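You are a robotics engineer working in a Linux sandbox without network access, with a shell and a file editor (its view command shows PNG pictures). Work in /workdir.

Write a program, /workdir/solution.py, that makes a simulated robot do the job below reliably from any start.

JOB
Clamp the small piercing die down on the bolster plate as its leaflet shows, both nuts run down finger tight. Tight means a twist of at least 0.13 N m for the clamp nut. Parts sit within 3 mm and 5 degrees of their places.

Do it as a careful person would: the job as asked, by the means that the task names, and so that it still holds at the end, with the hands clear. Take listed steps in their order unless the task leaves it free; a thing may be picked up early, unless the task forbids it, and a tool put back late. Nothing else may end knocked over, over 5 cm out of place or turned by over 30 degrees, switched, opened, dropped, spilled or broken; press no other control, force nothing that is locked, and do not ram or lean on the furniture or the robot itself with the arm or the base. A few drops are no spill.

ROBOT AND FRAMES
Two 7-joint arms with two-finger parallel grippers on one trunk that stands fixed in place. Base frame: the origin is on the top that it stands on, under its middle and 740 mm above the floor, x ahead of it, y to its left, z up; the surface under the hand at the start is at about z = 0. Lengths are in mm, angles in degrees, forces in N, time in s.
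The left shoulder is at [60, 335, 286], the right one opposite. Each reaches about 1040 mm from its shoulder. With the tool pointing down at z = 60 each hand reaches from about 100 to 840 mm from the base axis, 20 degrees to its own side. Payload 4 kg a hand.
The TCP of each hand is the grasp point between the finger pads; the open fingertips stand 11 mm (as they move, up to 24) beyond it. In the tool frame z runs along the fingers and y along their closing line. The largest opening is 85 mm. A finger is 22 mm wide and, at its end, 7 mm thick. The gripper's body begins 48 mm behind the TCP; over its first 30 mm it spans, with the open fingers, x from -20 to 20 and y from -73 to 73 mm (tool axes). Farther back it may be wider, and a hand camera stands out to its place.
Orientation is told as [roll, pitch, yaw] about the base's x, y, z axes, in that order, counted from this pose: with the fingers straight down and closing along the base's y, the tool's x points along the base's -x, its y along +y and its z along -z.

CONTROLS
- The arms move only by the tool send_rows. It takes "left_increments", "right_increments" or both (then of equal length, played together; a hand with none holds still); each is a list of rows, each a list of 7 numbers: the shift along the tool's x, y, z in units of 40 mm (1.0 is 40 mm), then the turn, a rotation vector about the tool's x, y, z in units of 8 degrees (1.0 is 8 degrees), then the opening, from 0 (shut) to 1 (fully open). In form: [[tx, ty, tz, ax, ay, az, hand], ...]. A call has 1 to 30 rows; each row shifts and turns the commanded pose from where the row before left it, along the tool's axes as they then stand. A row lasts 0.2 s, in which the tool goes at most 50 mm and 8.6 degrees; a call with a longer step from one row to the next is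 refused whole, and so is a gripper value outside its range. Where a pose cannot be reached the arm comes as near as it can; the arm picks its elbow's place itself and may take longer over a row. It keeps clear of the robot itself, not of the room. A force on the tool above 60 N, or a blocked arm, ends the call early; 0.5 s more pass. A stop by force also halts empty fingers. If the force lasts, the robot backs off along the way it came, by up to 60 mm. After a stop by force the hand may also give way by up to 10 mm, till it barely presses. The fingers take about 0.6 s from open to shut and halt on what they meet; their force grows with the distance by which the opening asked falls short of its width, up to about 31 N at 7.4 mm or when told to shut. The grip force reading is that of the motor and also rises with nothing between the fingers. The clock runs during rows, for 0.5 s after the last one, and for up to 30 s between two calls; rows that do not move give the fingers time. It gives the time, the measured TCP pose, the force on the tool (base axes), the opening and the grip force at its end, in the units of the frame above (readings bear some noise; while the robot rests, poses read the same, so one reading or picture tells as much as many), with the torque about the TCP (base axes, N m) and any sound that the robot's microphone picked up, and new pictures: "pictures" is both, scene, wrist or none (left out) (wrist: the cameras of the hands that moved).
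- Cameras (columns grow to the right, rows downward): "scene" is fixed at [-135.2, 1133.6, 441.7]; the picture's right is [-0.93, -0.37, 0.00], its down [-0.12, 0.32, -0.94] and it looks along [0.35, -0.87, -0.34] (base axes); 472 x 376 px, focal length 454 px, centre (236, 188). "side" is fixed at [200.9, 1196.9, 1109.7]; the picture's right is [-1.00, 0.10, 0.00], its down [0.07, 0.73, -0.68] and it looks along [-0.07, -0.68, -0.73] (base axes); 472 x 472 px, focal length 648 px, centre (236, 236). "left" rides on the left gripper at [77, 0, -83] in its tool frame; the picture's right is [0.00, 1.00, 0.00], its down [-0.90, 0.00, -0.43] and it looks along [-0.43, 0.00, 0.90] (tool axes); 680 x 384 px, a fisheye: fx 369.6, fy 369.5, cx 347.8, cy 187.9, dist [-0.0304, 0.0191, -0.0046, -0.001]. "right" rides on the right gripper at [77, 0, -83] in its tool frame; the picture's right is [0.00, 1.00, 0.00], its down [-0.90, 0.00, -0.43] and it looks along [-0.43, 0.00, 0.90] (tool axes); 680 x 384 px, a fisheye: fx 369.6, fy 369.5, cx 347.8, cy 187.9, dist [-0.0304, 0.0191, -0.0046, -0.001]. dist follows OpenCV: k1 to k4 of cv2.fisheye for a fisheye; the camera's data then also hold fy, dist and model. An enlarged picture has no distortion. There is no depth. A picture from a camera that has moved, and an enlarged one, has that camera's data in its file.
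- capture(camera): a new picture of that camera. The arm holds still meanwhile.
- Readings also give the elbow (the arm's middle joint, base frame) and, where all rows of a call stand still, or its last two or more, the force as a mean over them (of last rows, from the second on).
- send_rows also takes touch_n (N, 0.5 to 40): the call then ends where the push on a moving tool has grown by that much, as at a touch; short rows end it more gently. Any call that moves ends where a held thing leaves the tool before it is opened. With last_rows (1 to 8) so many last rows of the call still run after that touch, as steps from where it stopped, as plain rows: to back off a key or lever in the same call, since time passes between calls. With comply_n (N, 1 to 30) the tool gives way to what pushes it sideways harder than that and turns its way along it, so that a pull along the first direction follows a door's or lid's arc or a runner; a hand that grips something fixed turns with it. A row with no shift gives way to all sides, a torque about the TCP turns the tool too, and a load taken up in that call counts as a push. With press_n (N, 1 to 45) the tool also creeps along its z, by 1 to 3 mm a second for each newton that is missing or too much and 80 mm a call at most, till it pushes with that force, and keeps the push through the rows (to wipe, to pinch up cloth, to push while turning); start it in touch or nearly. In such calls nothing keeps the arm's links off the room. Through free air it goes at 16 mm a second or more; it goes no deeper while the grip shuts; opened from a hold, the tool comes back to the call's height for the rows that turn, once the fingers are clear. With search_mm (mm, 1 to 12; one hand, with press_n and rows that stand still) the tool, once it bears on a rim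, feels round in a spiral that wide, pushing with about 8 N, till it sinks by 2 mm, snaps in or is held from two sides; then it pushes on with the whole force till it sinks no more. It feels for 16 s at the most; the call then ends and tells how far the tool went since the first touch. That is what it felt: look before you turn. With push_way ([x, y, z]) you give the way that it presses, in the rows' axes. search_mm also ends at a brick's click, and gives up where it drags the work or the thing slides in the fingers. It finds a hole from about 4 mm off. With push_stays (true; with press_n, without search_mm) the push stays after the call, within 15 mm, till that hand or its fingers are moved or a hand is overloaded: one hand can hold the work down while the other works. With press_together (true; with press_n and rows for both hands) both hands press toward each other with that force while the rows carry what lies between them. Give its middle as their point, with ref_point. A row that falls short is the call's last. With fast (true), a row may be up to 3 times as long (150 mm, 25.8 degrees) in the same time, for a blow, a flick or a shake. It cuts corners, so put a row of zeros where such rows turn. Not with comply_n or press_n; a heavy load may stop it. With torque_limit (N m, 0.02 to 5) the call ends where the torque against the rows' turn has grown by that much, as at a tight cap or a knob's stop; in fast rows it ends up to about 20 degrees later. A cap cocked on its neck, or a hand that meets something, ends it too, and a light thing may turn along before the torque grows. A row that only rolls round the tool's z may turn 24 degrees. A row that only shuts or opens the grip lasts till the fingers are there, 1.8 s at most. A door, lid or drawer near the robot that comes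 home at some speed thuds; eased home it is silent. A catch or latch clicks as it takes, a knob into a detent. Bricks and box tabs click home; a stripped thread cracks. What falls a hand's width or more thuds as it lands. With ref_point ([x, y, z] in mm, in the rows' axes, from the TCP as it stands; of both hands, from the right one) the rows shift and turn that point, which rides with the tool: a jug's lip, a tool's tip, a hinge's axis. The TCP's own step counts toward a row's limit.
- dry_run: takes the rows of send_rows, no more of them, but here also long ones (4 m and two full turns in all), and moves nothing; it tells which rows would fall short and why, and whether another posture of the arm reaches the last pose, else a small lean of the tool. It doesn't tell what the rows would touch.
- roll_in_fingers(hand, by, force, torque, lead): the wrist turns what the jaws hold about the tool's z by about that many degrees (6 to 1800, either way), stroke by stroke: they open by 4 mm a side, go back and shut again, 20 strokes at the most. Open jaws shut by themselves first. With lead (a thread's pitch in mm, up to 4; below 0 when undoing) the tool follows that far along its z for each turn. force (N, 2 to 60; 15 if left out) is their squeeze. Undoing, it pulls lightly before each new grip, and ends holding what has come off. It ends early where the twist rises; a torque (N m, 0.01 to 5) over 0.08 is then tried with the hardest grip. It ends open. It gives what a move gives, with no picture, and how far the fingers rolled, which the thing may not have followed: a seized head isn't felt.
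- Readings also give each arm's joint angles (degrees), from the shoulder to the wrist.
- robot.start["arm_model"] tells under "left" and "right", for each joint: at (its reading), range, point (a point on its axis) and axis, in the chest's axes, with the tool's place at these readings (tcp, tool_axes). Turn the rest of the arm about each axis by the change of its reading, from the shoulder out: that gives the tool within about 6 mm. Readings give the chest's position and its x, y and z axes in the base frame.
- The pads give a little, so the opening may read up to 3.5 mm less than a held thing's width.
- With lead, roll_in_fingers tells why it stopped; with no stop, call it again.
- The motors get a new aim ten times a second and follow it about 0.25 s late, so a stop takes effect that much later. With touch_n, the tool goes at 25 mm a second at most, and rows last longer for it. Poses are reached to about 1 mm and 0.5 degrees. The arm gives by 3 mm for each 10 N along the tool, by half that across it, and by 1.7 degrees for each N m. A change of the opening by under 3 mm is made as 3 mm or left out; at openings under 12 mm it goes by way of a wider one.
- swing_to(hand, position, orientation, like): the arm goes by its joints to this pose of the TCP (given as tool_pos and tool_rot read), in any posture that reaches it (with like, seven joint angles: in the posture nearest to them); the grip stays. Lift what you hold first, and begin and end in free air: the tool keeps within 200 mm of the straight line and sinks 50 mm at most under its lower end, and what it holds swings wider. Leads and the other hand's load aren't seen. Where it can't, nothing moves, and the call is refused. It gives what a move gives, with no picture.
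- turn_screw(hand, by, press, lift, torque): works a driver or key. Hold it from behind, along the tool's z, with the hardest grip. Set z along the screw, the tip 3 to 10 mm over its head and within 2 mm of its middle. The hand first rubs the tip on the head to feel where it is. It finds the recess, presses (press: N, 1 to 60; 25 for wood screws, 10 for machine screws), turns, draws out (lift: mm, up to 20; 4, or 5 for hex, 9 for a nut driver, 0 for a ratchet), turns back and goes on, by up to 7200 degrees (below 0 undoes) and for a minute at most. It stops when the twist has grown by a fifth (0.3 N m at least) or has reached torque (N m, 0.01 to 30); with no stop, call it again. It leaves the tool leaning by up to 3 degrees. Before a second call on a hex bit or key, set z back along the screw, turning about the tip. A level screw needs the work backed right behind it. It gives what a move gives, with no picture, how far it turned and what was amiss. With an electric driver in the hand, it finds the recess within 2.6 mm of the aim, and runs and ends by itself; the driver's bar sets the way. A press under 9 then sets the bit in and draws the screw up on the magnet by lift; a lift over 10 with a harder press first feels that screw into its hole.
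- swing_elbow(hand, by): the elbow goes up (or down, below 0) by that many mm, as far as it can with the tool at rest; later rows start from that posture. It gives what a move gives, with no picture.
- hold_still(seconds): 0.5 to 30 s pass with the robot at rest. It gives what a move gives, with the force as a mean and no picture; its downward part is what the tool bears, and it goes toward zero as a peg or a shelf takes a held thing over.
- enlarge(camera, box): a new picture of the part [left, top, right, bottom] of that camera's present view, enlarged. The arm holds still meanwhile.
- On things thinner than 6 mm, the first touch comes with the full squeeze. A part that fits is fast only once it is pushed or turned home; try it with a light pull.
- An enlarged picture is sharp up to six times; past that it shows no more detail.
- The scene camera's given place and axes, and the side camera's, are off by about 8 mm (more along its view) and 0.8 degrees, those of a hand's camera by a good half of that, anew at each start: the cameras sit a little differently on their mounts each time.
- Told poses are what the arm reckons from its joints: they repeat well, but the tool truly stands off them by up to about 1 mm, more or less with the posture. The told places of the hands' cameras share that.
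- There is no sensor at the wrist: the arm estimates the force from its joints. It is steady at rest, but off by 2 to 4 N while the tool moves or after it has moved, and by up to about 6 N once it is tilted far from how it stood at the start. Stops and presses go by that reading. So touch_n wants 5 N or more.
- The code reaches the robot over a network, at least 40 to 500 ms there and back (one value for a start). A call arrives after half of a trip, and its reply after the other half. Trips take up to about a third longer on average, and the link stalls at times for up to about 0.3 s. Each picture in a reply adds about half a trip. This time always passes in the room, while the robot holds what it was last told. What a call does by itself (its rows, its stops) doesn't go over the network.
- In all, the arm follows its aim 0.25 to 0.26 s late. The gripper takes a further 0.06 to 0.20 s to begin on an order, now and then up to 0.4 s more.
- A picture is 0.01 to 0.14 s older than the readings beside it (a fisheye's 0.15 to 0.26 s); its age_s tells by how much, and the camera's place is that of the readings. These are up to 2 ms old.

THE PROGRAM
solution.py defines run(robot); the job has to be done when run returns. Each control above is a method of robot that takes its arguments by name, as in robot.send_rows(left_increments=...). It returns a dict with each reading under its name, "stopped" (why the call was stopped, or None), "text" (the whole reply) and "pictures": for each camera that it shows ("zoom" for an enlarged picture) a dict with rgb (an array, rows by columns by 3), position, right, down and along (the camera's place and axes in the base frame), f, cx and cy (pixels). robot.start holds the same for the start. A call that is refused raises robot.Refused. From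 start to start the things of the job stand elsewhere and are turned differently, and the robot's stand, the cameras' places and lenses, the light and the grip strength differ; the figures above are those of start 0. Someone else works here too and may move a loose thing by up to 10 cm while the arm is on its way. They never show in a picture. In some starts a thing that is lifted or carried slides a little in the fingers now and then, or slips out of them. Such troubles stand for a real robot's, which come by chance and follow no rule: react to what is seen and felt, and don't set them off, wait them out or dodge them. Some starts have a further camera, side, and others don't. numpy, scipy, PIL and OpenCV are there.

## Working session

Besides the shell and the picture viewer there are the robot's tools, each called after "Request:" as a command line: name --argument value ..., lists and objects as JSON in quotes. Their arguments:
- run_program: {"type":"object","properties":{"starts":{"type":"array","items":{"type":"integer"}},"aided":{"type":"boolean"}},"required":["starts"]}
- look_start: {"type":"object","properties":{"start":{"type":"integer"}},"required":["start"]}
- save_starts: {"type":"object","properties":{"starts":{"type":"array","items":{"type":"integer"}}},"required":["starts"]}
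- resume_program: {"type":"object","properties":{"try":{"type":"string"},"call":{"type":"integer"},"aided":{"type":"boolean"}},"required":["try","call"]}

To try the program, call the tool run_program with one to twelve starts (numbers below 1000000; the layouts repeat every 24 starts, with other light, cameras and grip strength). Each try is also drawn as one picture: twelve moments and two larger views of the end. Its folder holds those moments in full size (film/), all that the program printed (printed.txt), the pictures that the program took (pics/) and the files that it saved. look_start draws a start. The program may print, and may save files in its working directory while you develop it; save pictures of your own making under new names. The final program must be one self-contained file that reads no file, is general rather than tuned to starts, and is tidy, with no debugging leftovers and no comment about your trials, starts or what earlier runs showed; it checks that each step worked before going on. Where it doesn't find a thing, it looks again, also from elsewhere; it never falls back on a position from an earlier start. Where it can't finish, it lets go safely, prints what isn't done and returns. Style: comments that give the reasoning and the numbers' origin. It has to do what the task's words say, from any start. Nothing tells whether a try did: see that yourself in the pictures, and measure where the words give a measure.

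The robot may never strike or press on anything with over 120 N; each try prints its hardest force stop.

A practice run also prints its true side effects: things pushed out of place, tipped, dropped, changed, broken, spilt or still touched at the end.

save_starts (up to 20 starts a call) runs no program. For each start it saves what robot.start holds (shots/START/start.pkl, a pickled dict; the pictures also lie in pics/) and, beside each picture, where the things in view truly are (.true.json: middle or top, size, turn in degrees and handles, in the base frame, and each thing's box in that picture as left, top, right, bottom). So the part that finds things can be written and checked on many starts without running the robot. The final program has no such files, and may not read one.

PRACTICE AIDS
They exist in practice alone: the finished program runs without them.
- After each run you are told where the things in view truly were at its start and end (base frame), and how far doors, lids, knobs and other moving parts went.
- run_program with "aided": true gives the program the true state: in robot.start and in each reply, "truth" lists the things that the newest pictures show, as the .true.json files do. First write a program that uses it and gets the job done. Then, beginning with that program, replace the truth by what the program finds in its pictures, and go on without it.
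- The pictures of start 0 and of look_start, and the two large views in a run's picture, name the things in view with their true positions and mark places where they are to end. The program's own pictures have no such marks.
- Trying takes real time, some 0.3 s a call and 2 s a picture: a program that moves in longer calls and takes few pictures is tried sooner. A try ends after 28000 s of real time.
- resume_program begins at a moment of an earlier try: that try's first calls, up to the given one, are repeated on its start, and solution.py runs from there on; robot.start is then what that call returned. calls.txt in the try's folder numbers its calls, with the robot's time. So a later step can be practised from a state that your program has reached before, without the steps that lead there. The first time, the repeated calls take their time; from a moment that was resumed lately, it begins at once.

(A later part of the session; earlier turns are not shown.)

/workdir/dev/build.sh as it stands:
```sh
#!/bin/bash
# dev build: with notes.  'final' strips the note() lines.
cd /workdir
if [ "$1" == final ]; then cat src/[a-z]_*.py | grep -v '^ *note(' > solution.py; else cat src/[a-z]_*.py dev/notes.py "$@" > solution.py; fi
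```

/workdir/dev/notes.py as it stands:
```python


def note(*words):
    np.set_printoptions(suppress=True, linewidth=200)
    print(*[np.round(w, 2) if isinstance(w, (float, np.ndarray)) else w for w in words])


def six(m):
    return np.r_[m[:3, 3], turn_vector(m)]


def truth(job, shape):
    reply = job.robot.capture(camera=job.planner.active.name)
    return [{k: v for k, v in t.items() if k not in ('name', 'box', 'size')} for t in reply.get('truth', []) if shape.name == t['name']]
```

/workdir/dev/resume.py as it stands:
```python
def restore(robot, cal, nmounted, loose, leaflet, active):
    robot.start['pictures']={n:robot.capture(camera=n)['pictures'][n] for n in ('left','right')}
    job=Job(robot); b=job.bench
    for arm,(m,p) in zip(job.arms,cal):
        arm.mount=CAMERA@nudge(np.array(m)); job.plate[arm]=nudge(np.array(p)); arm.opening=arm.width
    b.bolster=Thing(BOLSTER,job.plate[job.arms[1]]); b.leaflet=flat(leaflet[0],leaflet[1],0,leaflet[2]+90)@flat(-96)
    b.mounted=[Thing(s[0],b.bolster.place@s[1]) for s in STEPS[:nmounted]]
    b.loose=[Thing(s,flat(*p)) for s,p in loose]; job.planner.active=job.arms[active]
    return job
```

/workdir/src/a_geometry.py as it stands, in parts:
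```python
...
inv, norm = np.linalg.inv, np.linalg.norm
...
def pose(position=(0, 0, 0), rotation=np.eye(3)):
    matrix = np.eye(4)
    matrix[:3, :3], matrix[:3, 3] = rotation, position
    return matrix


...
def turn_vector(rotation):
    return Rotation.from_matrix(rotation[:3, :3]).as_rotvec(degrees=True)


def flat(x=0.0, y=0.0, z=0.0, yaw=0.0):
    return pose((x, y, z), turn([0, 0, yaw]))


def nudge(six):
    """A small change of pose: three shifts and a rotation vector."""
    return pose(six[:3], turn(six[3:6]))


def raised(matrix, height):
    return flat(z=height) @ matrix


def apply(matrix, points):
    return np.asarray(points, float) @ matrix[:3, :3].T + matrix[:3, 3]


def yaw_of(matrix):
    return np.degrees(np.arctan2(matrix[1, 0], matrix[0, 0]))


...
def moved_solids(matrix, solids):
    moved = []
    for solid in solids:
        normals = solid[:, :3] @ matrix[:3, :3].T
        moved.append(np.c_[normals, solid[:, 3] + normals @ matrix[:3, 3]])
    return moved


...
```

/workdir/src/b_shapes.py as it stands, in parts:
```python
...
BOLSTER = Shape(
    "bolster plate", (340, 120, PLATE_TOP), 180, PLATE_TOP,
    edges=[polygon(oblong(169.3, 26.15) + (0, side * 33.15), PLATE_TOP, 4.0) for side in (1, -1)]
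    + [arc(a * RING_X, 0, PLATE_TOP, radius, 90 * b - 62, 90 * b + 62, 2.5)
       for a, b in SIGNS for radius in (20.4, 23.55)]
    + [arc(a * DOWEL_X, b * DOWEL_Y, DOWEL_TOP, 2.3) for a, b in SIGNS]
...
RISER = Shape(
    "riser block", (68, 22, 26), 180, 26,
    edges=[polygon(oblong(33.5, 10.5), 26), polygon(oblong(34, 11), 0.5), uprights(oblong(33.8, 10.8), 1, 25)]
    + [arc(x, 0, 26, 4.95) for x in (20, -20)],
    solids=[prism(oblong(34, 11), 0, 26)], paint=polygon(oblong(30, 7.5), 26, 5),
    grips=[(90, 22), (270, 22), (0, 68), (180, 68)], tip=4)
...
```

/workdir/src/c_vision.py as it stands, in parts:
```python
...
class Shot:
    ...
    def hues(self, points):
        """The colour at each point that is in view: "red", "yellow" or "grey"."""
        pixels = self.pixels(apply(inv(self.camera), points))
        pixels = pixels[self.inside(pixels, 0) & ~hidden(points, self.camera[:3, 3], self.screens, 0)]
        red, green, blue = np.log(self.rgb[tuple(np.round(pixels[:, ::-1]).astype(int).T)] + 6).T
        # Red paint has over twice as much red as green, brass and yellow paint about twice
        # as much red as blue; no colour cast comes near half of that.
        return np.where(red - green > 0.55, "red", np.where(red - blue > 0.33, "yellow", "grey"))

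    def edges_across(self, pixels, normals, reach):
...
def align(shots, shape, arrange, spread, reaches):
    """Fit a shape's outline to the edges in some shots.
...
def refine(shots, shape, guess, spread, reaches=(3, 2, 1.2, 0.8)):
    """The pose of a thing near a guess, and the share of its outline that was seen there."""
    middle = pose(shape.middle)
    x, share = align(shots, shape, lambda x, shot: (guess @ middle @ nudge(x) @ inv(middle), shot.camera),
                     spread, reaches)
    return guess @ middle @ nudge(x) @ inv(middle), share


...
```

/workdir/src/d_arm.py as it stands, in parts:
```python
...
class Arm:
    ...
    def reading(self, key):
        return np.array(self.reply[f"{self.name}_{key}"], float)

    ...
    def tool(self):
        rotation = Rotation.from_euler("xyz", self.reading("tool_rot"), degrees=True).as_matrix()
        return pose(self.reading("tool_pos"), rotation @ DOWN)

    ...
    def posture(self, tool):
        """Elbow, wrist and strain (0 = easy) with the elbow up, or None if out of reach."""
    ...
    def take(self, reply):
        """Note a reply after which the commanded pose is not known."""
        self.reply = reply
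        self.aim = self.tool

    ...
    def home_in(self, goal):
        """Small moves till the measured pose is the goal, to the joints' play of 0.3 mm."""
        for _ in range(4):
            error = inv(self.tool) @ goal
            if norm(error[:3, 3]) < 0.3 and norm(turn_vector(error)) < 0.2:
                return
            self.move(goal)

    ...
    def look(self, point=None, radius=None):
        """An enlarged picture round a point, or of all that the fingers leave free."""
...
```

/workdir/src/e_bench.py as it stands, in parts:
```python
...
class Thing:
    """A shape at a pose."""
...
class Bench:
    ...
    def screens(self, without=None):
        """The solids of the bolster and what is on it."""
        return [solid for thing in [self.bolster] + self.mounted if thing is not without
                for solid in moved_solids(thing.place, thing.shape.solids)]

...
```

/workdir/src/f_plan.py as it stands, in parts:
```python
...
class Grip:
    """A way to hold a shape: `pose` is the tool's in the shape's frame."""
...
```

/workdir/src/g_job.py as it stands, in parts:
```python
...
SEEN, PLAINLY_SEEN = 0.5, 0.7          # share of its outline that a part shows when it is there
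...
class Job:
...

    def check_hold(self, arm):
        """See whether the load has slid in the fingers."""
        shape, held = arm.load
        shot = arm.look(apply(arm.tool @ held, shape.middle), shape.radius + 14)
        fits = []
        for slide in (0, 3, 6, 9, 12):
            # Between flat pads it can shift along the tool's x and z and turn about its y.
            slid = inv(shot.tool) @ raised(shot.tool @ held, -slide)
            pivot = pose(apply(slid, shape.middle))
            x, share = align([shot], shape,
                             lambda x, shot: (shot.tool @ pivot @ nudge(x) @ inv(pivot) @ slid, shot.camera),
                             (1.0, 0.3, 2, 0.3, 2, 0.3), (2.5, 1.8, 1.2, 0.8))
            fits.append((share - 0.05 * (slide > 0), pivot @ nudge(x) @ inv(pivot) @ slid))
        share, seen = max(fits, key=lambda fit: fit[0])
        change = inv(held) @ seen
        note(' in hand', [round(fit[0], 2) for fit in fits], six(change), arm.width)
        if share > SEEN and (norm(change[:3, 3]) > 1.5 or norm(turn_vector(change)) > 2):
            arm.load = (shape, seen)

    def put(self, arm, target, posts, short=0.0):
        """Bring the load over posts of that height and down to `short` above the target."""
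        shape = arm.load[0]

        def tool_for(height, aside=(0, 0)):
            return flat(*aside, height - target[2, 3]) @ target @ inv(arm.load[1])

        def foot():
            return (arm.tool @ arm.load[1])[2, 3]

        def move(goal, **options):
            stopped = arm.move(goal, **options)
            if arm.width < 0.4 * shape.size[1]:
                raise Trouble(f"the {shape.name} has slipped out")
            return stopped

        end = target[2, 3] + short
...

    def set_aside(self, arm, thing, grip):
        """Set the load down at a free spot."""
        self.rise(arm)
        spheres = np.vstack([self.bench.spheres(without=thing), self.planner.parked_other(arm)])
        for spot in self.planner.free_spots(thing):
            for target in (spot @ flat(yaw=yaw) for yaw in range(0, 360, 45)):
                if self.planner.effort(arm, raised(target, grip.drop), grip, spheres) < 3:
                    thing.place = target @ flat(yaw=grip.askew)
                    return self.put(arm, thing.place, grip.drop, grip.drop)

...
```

View /tmp/m.png

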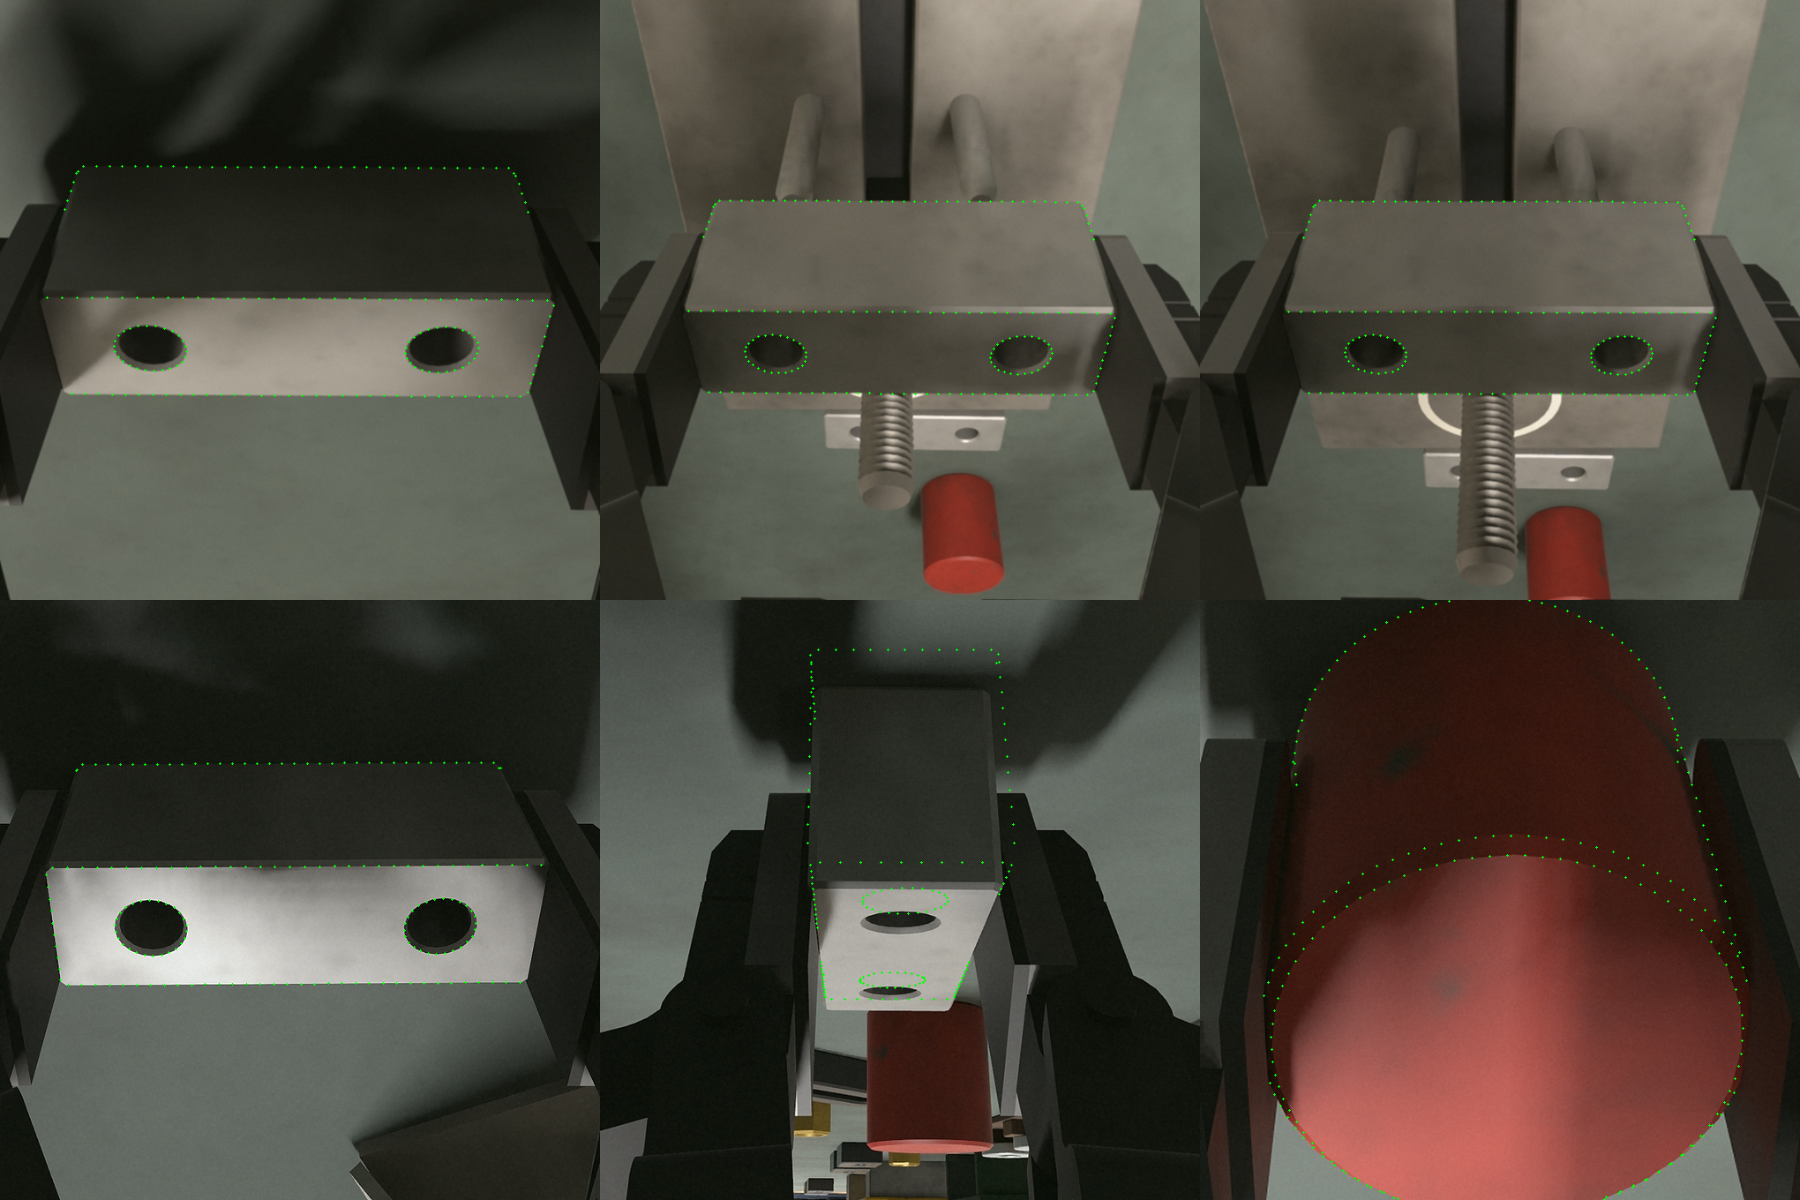

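```bash
cd /workdir && df -h /workdir | tail -1 && python3 - <<'E'
p='src/c_vision.py'; s=open(p).read()
s=s.replace("""        # Red paint has over twice as much red as green, brass and yellow paint about twice
        # as much red as blue; no colour cast comes near half of that.
        return np.where(red - green > 0.55, "red", np.where(red - blue > 0.33, "yellow", "grey"))
""","""        # Paint and brass have about twice as much red as blue, or 1.5 times in glare; no colour
        # cast comes near that.  Green goes with the blue in red paint, with the red in the others.
        return np.where(red - blue < 0.33, "grey", np.where(red - green > 1.5 * (green - blue), "red", "yellow"))
""")
open(p,'w').write(s)

p='src/g_job.py'; s=open(p).read()
a=s.index("    def check_hold"); b=s.index("    def set_aside")
s=s[:a]+'''    def check_hold(self, arm):
        """See anew how the load sits in the fingers, for it may have slid."""
        shape, held = arm.load
        shot = arm.look(apply(arm.tool @ held, shape.middle), norm(shape.size) / 2 + 10)
        fits = []
        for slide in (0, 3, 6, 9, 12):
            # Between flat pads it can shift along the tool's x and z and turn about its y.
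            slid = inv(shot.tool) @ raised(shot.tool @ held, -slide)
            pivot = pose(apply(slid, shape.middle))
            x, share = align([shot], shape,
                             lambda x, shot: (shot.tool @ pivot @ nudge(x) @ inv(pivot) @ slid, shot.camera),
                             (1.5, 0.6, 2, 0.3, 2, 0.3), (2.5, 1.8, 1.2, 0.8))
            fits.append((share - 0.05 * (slide > 0), pivot @ nudge(x) @ inv(pivot) @ slid))
        share, seen = max(fits, key=lambda fit: fit[0])
        note(' in hand', [round(fit[0], 2) for fit in fits], six(inv(held) @ seen), arm.width)
        note('shot', 'hold', shot, shape, shot.tool @ held)
        if share > SEEN:
            arm.load = (shape, seen)

    def plate_shift(self, arm, target):
        """How the bolster seems to be displaced in the arm's present posture.

        The arm misjudges its own place by a millimetre or two, differently in each posture.
        Load and bolster seen from one and the same place share that error, so it drops out.
        """
        plate = self.bench.bolster.place
        shot = arm.look(target[:3, 3], 110)
        shot.screens += self.bench.screens() + moved_solids(shot.tool @ arm.load[1], arm.load[0].solids)
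        seen, share = refine([shot], BOLSTER, plate, (1.5, 1.5, 1.0, 0.15, 0.15, 0.3), (4, 3, 2, 1.2, 0.8))
        shift = seen @ inv(plate) if share > SEEN else np.eye(4)
        note(' plate', share, (seen @ inv(plate) @ target - target)[:3, 3], turn_vector(seen @ inv(plate)))
        note('shot', 'plate', shot, BOLSTER, plate)
        return shift

'''+s[b:]
open(p,'w').write(s)

p='dev/notes.py'; s=open(p).read()
s=s.replace("""def note(*words):
""","""SHOTS = []


def note(*words):
    if words[0] == 'shot':
        import pickle
        shot = words[2]
        SHOTS.append(dict(label=words[1], f=shot.focal, centre=shot.centre, tool=shot.tool, mount=shot.mount, screens=shot.screens,
                          sum=int(shot.rgb[::7, ::7].astype(np.int64).sum()), shape=words[3].name, place=words[4]))
        pickle.dump(SHOTS, open('shots.pkl', 'wb'))
        return
""")
open(p,'w').write(s)
p='dev/resume.py'; s=open(p).read()
s=s.replace("job.plate[arm]=nudge(np.array(p)); ","").replace("Thing(BOLSTER,job.plate[job.arms[1]])","Thing(BOLSTER,nudge(np.array(cal[1][1])))")
open(p,'w').write(s)
E
cat > dev/e5.py <<'E'
CAL=[[[-1.37,1.59,-5.39,0.27,-0.23,-0.22],[295.14,170.36,-0.03,0.13,-0.03,89.9]],[[0.51,-4.75,-6.32,0.42,-0.22,-0.22],[295.85,170.33,-0.03,-0.07,-0.03,89.84]]]
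def run(robot):
    job=restore(robot,CAL,0,[],(550,192,-91),0); A=job.arms[0]; A.opening=0
    A.load=(RISER,inv(Grip(RISER,0,68,-10).pose)@flat(0,0,0))
    A.load=(RISER,inv(A.tool)@flat(294.6,204.9,76.0,round(yaw_of(A.tool@A.load[1])/180)*180))
    note(A.tool[:3,3],six(A.tool@A.load[1]))
    t0=job.bench.bolster.place@flat(36,0,24,90)
    if abs(yaw_of(inv(t0)@A.tool@A.load[1]))>90: t0=t0@flat(yaw=180)
    def tool_for(t,h,aside=(0,0)): return flat(*aside,h-24)@t@inv(A.load[1])
    def foot(): return (A.tool@A.load[1])[2,3]
    for aside,force in (((0,0),8),((1,0),8),((0,1),8),((0,-1),8),((1.6,0),8),((0,1.6),8),((0,-1.6),8),((-2.2,0),8),((0,2.2),8),((0,2.2),14),((-2.2,0),14),((0,3),'s'),((2.5,2.5),'s')):
        A.move(tool_for(t0,76)); job.check_hold(A); t=job.plate_shift(A,t0)@t0
        A.home_in(tool_for(t,76,aside))
        st=A.move(tool_for(t,50,aside),stride=5.0,touch_n=8 if force=='s' else force)
        note('TEST',aside,force,bool(st),foot(),six(inv(t)@A.tool@A.load[1]),A.reading('force'),A.width)
        if force=='s':
            way=A.tool[:3,:3].T@[0,0,-1.0]
            r=robot.send_rows(left_increments=[[0,0,0,0,0,0,0]]*3,press_n=10,search_mm=4,push_way=[float(v) for v in way]); A.take(r)
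            print([l for l in r['text'].split('\n') if not l.startswith(('left_','right_','chest'))], {k:v for k,v in r.items() if not k.startswith(('left','right','chest','text','truth'))})
            note('SEARCH',foot(),six(inv(t)@A.tool@A.load[1]),A.reading('force'),A.width)
        A.move(raised(A.tool,70-foot()),stride=8.0)
E
dev/build.sh dev/resume.py dev/e5.py; sed -n 74,79p runs/022_start14/calls.txt
```

```text
/dev/vda        252G  2.3G   79G   3% /
74 184.7 s enlarge
75 187.4 s send_rows
76 194.4 s send_rows
77 196.4 s send_rows
78 196.8 s enlarge
79 198.4 s send_rows
```

Request:
resume_program --try "runs/022_start14" --call 78 --aided true

```text
start 14: the program crashed; ended at 199 s after 2 calls; force stops 0; side effects: cl riser1 is still touched; picture: runs/023_start14/film.png
truly, at the start (base frame, mm): piercing die middle [72.0, 200.0, 15.0], turned 138.0 degrees; riser block middle [286.0, 352.0, 13.0], turned 89.0 degrees; heel block middle [262.0, 445.0, 19.0], turned -104.0 degrees; hairpin strap middle [381.0, -18.0, 6.0], turned -1.0 degrees; clamp washer middle [282.0, -117.0, 15.0], turned -61.0 degrees; riser block middle [267.0, 601.0, 13.0], turned 127.0 degrees; heel block middle [160.0, 342.0, 19.0], turned 17.0 degrees; hairpin strap middle [374.0, -167.0, 6.0], turned 93.0 degrees; clamp washer middle [308.0, -164.0, 15.0], turned -61.0 degrees; clamp nut middle [178.0, -23.0, 9.0], turned -5.0 degrees; clamp nut middle [145.0, 69.0, 9.0], turned -87.0 degrees; clamping leaflet middle [550.0, 192.0, 133.0], turned -91.0 degrees; light switch rocker middle [685.0, 450.0, 503.0], turned to 7.0 degrees (shut -7.0, open 7.0); washer rest middle [295.0, -140.0, 6.0], turned -61.0 degrees
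truly, at the end (base frame, mm): piercing die middle [72.0, 200.0, 15.0], turned 138.0 degrees; riser block middle [286.0, 352.0, 13.0], turned 89.0 degrees; heel block middle [262.0, 445.0, 19.0], turned -104.0 degrees; hairpin strap middle [381.0, -18.0, 6.0], turned -1.0 degrees; clamp washer middle [282.0, -117.0, 15.0], turned -61.0 degrees; riser block middle [294.0, 204.0, 89.0], turned -90.0 degrees; heel block middle [160.0, 342.0, 19.0], turned 17.0 degrees; hairpin strap middle [374.0, -167.0, 6.0], turned 93.0 degrees; clamp washer middle [308.0, -164.0, 15.0], turned -61.0 degrees; clamp nut middle [178.0, -23.0, 9.0], turned -5.0 degrees; clamp nut middle [145.0, 69.0, 9.0], turned -87.0 degrees; clamping leaflet middle [550.0, 192.0, 133.0], turned -91.0 degrees; trial blank middle [281.0, -305.0, 40.0], turned -90.0 degrees; washer rest middle [295.0, -140.0, 6.0], turned -61.0 degrees; die leaflet middle [580.0, -580.0, 133.0], turned -90.0 degrees; blank stand middle [296.0, -305.0, 20.0], turned -90.0 degrees
truly, parts that move: light switch rocker turns from -7 (shut) to 7 (open) degrees: 7 at the start, 7 to 7 on the way, 7 at the end
Traceback (most recent call last):
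  File "solution.py", line 1462, in run
    note(A.tool[:3,3],six(A.tool@A.load[1]))
    ~~~~^^^^^^^^^^^^^^^^^^^^^^^^^^^^^^^^^^^^
  File "solution.py", line 1430, in note
    if words[0] == 'shot':
       ^^^^^^^^^^^^^^^^^^
ValueError: The truth value of an array with more than one element is ambiguous. Use a.any() or a.all()
```

```bash
cd /workdir && sed -i "s/if words\[0\] == 'shot':/if isinstance(words[0], str) and words[0] == 'shot':/" dev/notes.py && dev/build.sh dev/resume.py dev/e5.py
```

```text
(no output)
```

Request:
resume_program --try "runs/022_start14" --call 78 --aided true

```text
start 14: the program ran to its end; ended at 362 s after 116 calls; force stops 0; side effects: cl riser1 is still touched; picture: runs/024_start14/film.png
truly, at the start (base frame, mm): piercing die middle [72.0, 200.0, 15.0], turned 138.0 degrees; riser block middle [286.0, 352.0, 13.0], turned 89.0 degrees; heel block middle [262.0, 445.0, 19.0], turned -104.0 degrees; hairpin strap middle [381.0, -18.0, 6.0], turned -1.0 degrees; clamp washer middle [282.0, -117.0, 15.0], turned -61.0 degrees; riser block middle [267.0, 601.0, 13.0], turned 127.0 degrees; heel block middle [160.0, 342.0, 19.0], turned 17.0 degrees; hairpin strap middle [374.0, -167.0, 6.0], turned 93.0 degrees; clamp washer middle [308.0, -164.0, 15.0], turned -61.0 degrees; clamp nut middle [178.0, -23.0, 9.0], turned -5.0 degrees; clamp nut middle [145.0, 69.0, 9.0], turned -87.0 degrees; clamping leaflet middle [550.0, 192.0, 133.0], turned -91.0 degrees; light switch rocker middle [685.0, 450.0, 503.0], turned to 7.0 degrees (shut -7.0, open 7.0); washer rest middle [295.0, -140.0, 6.0], turned -61.0 degrees
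truly, at the end (base frame, mm): piercing die middle [72.0, 200.0, 15.0], turned 138.0 degrees; riser block middle [286.0, 352.0, 13.0], turned 89.0 degrees; heel block middle [262.0, 445.0, 19.0], turned -104.0 degrees; hairpin strap middle [381.0, -18.0, 6.0], turned -1.0 degrees; clamp washer middle [282.0, -117.0, 15.0], turned -61.0 degrees; riser block middle [296.0, 206.0, 82.0], turned -90.0 degrees; heel block middle [160.0, 342.0, 19.0], turned 17.0 degrees; hairpin strap middle [374.0, -167.0, 6.0], turned 93.0 degrees; clamp washer middle [308.0, -164.0, 15.0], turned -61.0 degrees; clamp nut middle [178.0, -23.0, 9.0], turned -5.0 degrees; clamp nut middle [145.0, 69.0, 9.0], turned -87.0 degrees; clamping leaflet middle [550.0, 192.0, 133.0], turned -91.0 degrees; trial blank middle [281.0, -305.0, 40.0], turned -90.0 degrees; washer rest middle [295.0, -140.0, 6.0], turned -61.0 degrees; die leaflet middle [580.0, -580.0, 133.0], turned -90.0 degrees; blank stand middle [296.0, -305.0, 20.0], turned -90.0 degrees
truly, parts that move: light switch rocker turns from -7 (shut) to 7 (open) degrees: 7 at the start, 7 to 7 on the way, 7 at the end
] [0.   0.   0.08 0.   0.04 0.04] 68.0
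 plate 0.87 [1.87 0.18 1.45] [ 0.09 -0.05  0.25]
TEST (0, 2.2) 8 True 62.94 [ 0.15 -2.67 37.53  0.18  0.06 -0.03] [-0.3 -0.8 -3.5] 68.0
 in hand [0.89, 0.82, 0.13, 0.12, 0.09] [-0.01  0.01  0.09  0.02 -0.   -0.  ] 68.0
 plate 0.87 [ 1.83 -0.21  1.3 ] [ 0.07 -0.05  0.24]
TEST (0, 2.2) 14 False 51.43 [-0.06 -0.86 26.18  0.38  0.06 -0.03] [-0.6 -3.7 -1.2] 68.0
 in hand [0.88, 0.82, 0.14, 0.12, 0.09] [ 0.01  0.04  0.03  0.08 -0.   -0.  ] 68.0
 plate 0.87 [ 1.7  -0.01  1.23] [ 0.08 -0.05  0.26]
TEST (-2.2, 0) 14 True 62.96 [ 2.46 -0.48 37.78  0.06  0.16  0.14] [-0.9 -0.9 -2. ] 68.0
 in hand [0.9, 0.83, 0.14, 0.11, 0.08] [-0.01 -0.02  0.25 -0.01  0.05  0.03] 68.0
 plate 0.87 [ 1.91 -0.07  0.98] [ 0.08 -0.05  0.25]
TEST (0, 3) s True 62.92 [ 0.19 -3.46 37.98  0.05  0.11 -0.3 ] [-0.1 -0.2 -2.2] 68.0
['time_s: 340.0', "left joints allow a turn about the tool's z of: [210.0, -160.0]", 'the left tool went since the first touch: [-0.4, -2.7, -37.9]', 'stopped in row 3 (left hand): it sank and bears again, or is held from two sides; the commanded pose is now the measured one'] {'stopped': 'stopped in row 3 (left hand): it sank and bears again, or is held from two sides; the commanded pose is now the measured one', 'time_s': 340.0, 'the left tool went since the first touch': [-0.4, -2.7, -37.9], 'stopped in row 3 (left hand)': 'it sank and bears again, or is held from two sides; the commanded pose is now the measured one', 'pictures': {}}
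SEARCH 25.21 [ 0.41 -0.42  0.28  0.35  0.01  0.31] [ 1.8 -0.2 -2.2] 68.0
 in hand [0.89, 0.83, 0.13, 0.12, 0.1] [ 0.   -0.02  0.23 -0.22 -0.   -0.01] 68.0
 plate 0.86 [1.97 0.11 1.63] [ 0.08 -0.05  0.25]
TEST (2.5, 2.5) s True 63.14 [-2.51 -2.68 37.54  0.14  0.01 -0.19] [-0.1  0.4 -3.5] 68.0
['time_s: 359.5', "left joints allow a turn about the tool's z of: [210.0, -160.0]", 'the left tool went since the first touch: [-2.2, -2.2, -37.9]', 'stopped in row 3 (left hand): it sank and bears again, or is held from two sides; the commanded pose is now the measured one'] {'stopped': 'stopped in row 3 (left hand): it sank and bears again, or is held from two sides; the commanded pose is now the measured one', 'time_s': 359.5, 'the left tool went since the first touch': [-2.2, -2.2, -37.9], 'stopped in row 3 (left hand)': 'it sank and bears again, or is held from two sides; the commanded pose is now the measured one', 'pictures': {}}
SEARCH 25.34 [-0.53 -0.26 -0.25 -0.16  0.01  0.11] [-0.2 -1.2 -3.3] 68.0
```

```bash
cd /workdir && cat runs/024_start14/printed.txt | cut -c1-700
```

```text
[295.2 203.4  99.2] [ 294.6  204.9   76.    -0.     0.  -180. ]
 in hand [0.89, 0.1, 0.13, 0.04, 0.08] [-0.73  0.49  1.22 -0.03  0.01  0.01] 68.0
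 plate 0.87 [1.71 0.08 1.24] [ 0.08 -0.05  0.25]
TEST (0, 0) 8 False 51.22 [ 0.59 -0.08 26.02  0.12 -0.2  -0.16] [ 0.2 -0.1 -2.2] 68.0
 in hand [0.9, 0.84, 0.14, 0.11, 0.1] [-0.17  0.18  0.15 -0.01 -0.01  0.01] 68.0
 plate 0.87 [1.98 0.02 1.2 ] [ 0.07 -0.04  0.26]
TEST (1, 0) 8 False 51.07 [-0.51  0.3  25.91  0.01 -0.2  -0.15] [-1.3  1.  -2.5] 68.0
 in hand [0.9, 0.84, 0.13, 0.12, 0.08] [ 0.01 -0.    0.03 -0.08  0.    0.02] 68.0
 plate 0.87 [1.8  0.04 1.16] [ 0.08 -0.04  0.25]
TEST (0, 1) 8 False 51.0 [ 0.02 -0.64 25.88  0.04 -0.2  -0.13] [ 0.4 -0.7 -0.9] 68.0
 in hand [0.9, 0.84, 0.14, 0.14, 0.09] [-0.01  0.01  0.01  0.   -0.    0.01] 68.0
 plate 0.86 [ 1.92 -0.01  1.23] [ 0.08 -0.04  0.27]
TEST (0, -1) 8 False 50.62 [-0.52  0.18 25.43 -0.06  0.19 -0.11] [ 0.6  2.8 -0.8] 68.0
 in hand [0.88, 0.82, 0.13, 0.13, 0.09] [ 0.02 -0.07 -0.02 -0.09 -0.02 -0.  ] 68.0
 plate 0.86 [1.89 0.28 1.19] [ 0.09 -0.05  0.24]
TEST (1.6, 0) 8 False 50.89 [-0.44  0.65 25.74  0.26  0.17 -0.08] [-3.6  0.8 -0.8] 68.0
 in hand [0.89, 0.81, 0.15, 0.1, 0.1] [-0.03  0.01  0.06 -0.07 -0.03 -0.01] 68.0
 plate 0.88 [ 1.79 -0.09  1.29] [ 0.09 -0.05  0.23]
TEST (0, 1.6) 8 False 51.35 [-0.09 -0.69 26.1  -0.   -0.06  0.15] [ 0.6 -2.3 -2.9] 68.0
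 in hand [0.89, 0.84, 0.16, 0.12, 0.09] [ 0.02  0.02 -0.01  0.1  -0.01 -0.  ] 68.0
 plate 0.87 [ 2.02 -0.09  1.22] [ 0.08 -0.04  0.24]
TEST (0, -1.6) 8 False 50.94 [ 0.66  0.22 25.77 -0.22 -0.07 -0.06] [ 0.7  3.5 -0.5] 68.0
 in hand [0.89, 0.82, 0.14, 0.11, 0.09] [ 0.01 -0.03  0.02 -0.12  0.    0.01] 68.0
 plate 0.86 [1.8  0.21 1.27] [ 0.09 -0.04  0.24]
TEST (-2.2, 0) 8 True 63.06 [ 2.7   0.26 37.84  0.17  0.03 -0.06] [ 0.2 -0.2 -3.1] 68.0
 in hand [0.89, 0.83, 0.13, 0.12, 0.09] [0.   0.   0.08 0.   0.04 0.04] 68.0
 plate 0.87 [1.87 0.18 1.45] [ 0.09 -0.05  0.25]
TEST (0, 2.2) 8 True 62.94 [ 0.15 -2.67 37.53  0.18  0.06 -0.03] [-0.3 -0.8 -3.5] 68.0
 in hand [0.89, 0.82, 0.13, 0.12, 0.09] [-0.01  0.01  0.09  0.02 -0.   -0.  ] 68.0
 plate 0.87 [ 1.83 -0.21  1.3 ] [ 0.07 -0.05  0.24]
TEST (0, 2.2) 14 False 51.43 [-0.06 -0.86 26.18  0.38  0.06 -0.03] [-0.6 -3.7 -1.2] 68.0
 in hand [0.88, 0.82, 0.14, 0.12, 0.09] [ 0.01  0.04  0.03  0.08 -0.   -0.  ] 68.0
 plate 0.87 [ 1.7  -0.01  1.23] [ 0.08 -0.05  0.26]
TEST (-2.2, 0) 14 True 62.96 [ 2.46 -0.48 37.78  0.06  0.16  0.14] [-0.9 -0.9 -2. ] 68.0
 in hand [0.9, 0.83, 0.14, 0.11, 0.08] [-0.01 -0.02  0.25 -0.01  0.05  0.03] 68.0
 plate 0.87 [ 1.91 -0.07  0.98] [ 0.08 -0.05  0.25]
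TEST (0, 3) s True 62.92 [ 0.19 -3.46 37.98  0.05  0.11 -0.3 ] [-0.1 -0.2 -2.2] 68.0
['time_s: 340.0', "left joints allow a turn about the tool's z of: [210.0, -160.0]", 'the left tool went since the first touch: [-0.4, -2.7, -37.9]', 'stopped in row 3 (left hand): it sank and bears again, or is held from two sides; the commanded pose is now the measured one'] {'stopped': 'stopped in row 3 (left hand): it sank and bears again, or is held from two sides; the commanded pose is now the measured one', 'time_s': 340.0, 'the left tool went since the first touch': [-0.4, -2.7, -37.9], 'stopped in row 3 (left hand)': 'it sank and bears again, or is held from two sides; the commanded pose is now the measured one', 'pictures': {}}
SEARCH 25.21 [ 0.41 -0.42  0.28  0.35  0.01  0.31] [ 1.8 -0.2 -2.2] 68.0
 in hand [0.89, 0.83, 0.13, 0.12, 0.1] [ 0.   -0.02  0.23 -0.22 -0.   -0.01] 68.0
 plate 0.86 [1.97 0.11 1.63] [ 0.08 -0.05  0.25]
TEST (2.5, 2.5) s True 63.14 [-2.51 -2.68 37.54  0.14  0.01 -0.19] [-0.1  0.4 -3.5] 68.0
['time_s: 359.5', "left joints allow a turn about the tool's z of: [210.0, -160.0]", 'the left tool went since the first touch: [-2.2, -2.2, -37.9]', 'stopped in row 3 (left hand): it sank and bears again, or is held from two sides; the commanded pose is now the measured one'] {'stopped': 'stopped in row 3 (left hand): it sank and bears again, or is held from two sides; the commanded pose is now the measured one', 'time_s': 359.5, 'the left tool went since the first touch': [-2.2, -2.2, -37.9], 'stopped in row 3 (left hand)': 'it sank and bears again, or is held from two sides; the commanded pose is now the measured one', 'pictures': {}}
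SEARCH 25.34 [-0.53 -0.26 -0.25 -0.16  0.01  0.11] [-0.2 -1.2 -3.3] 68.0
```

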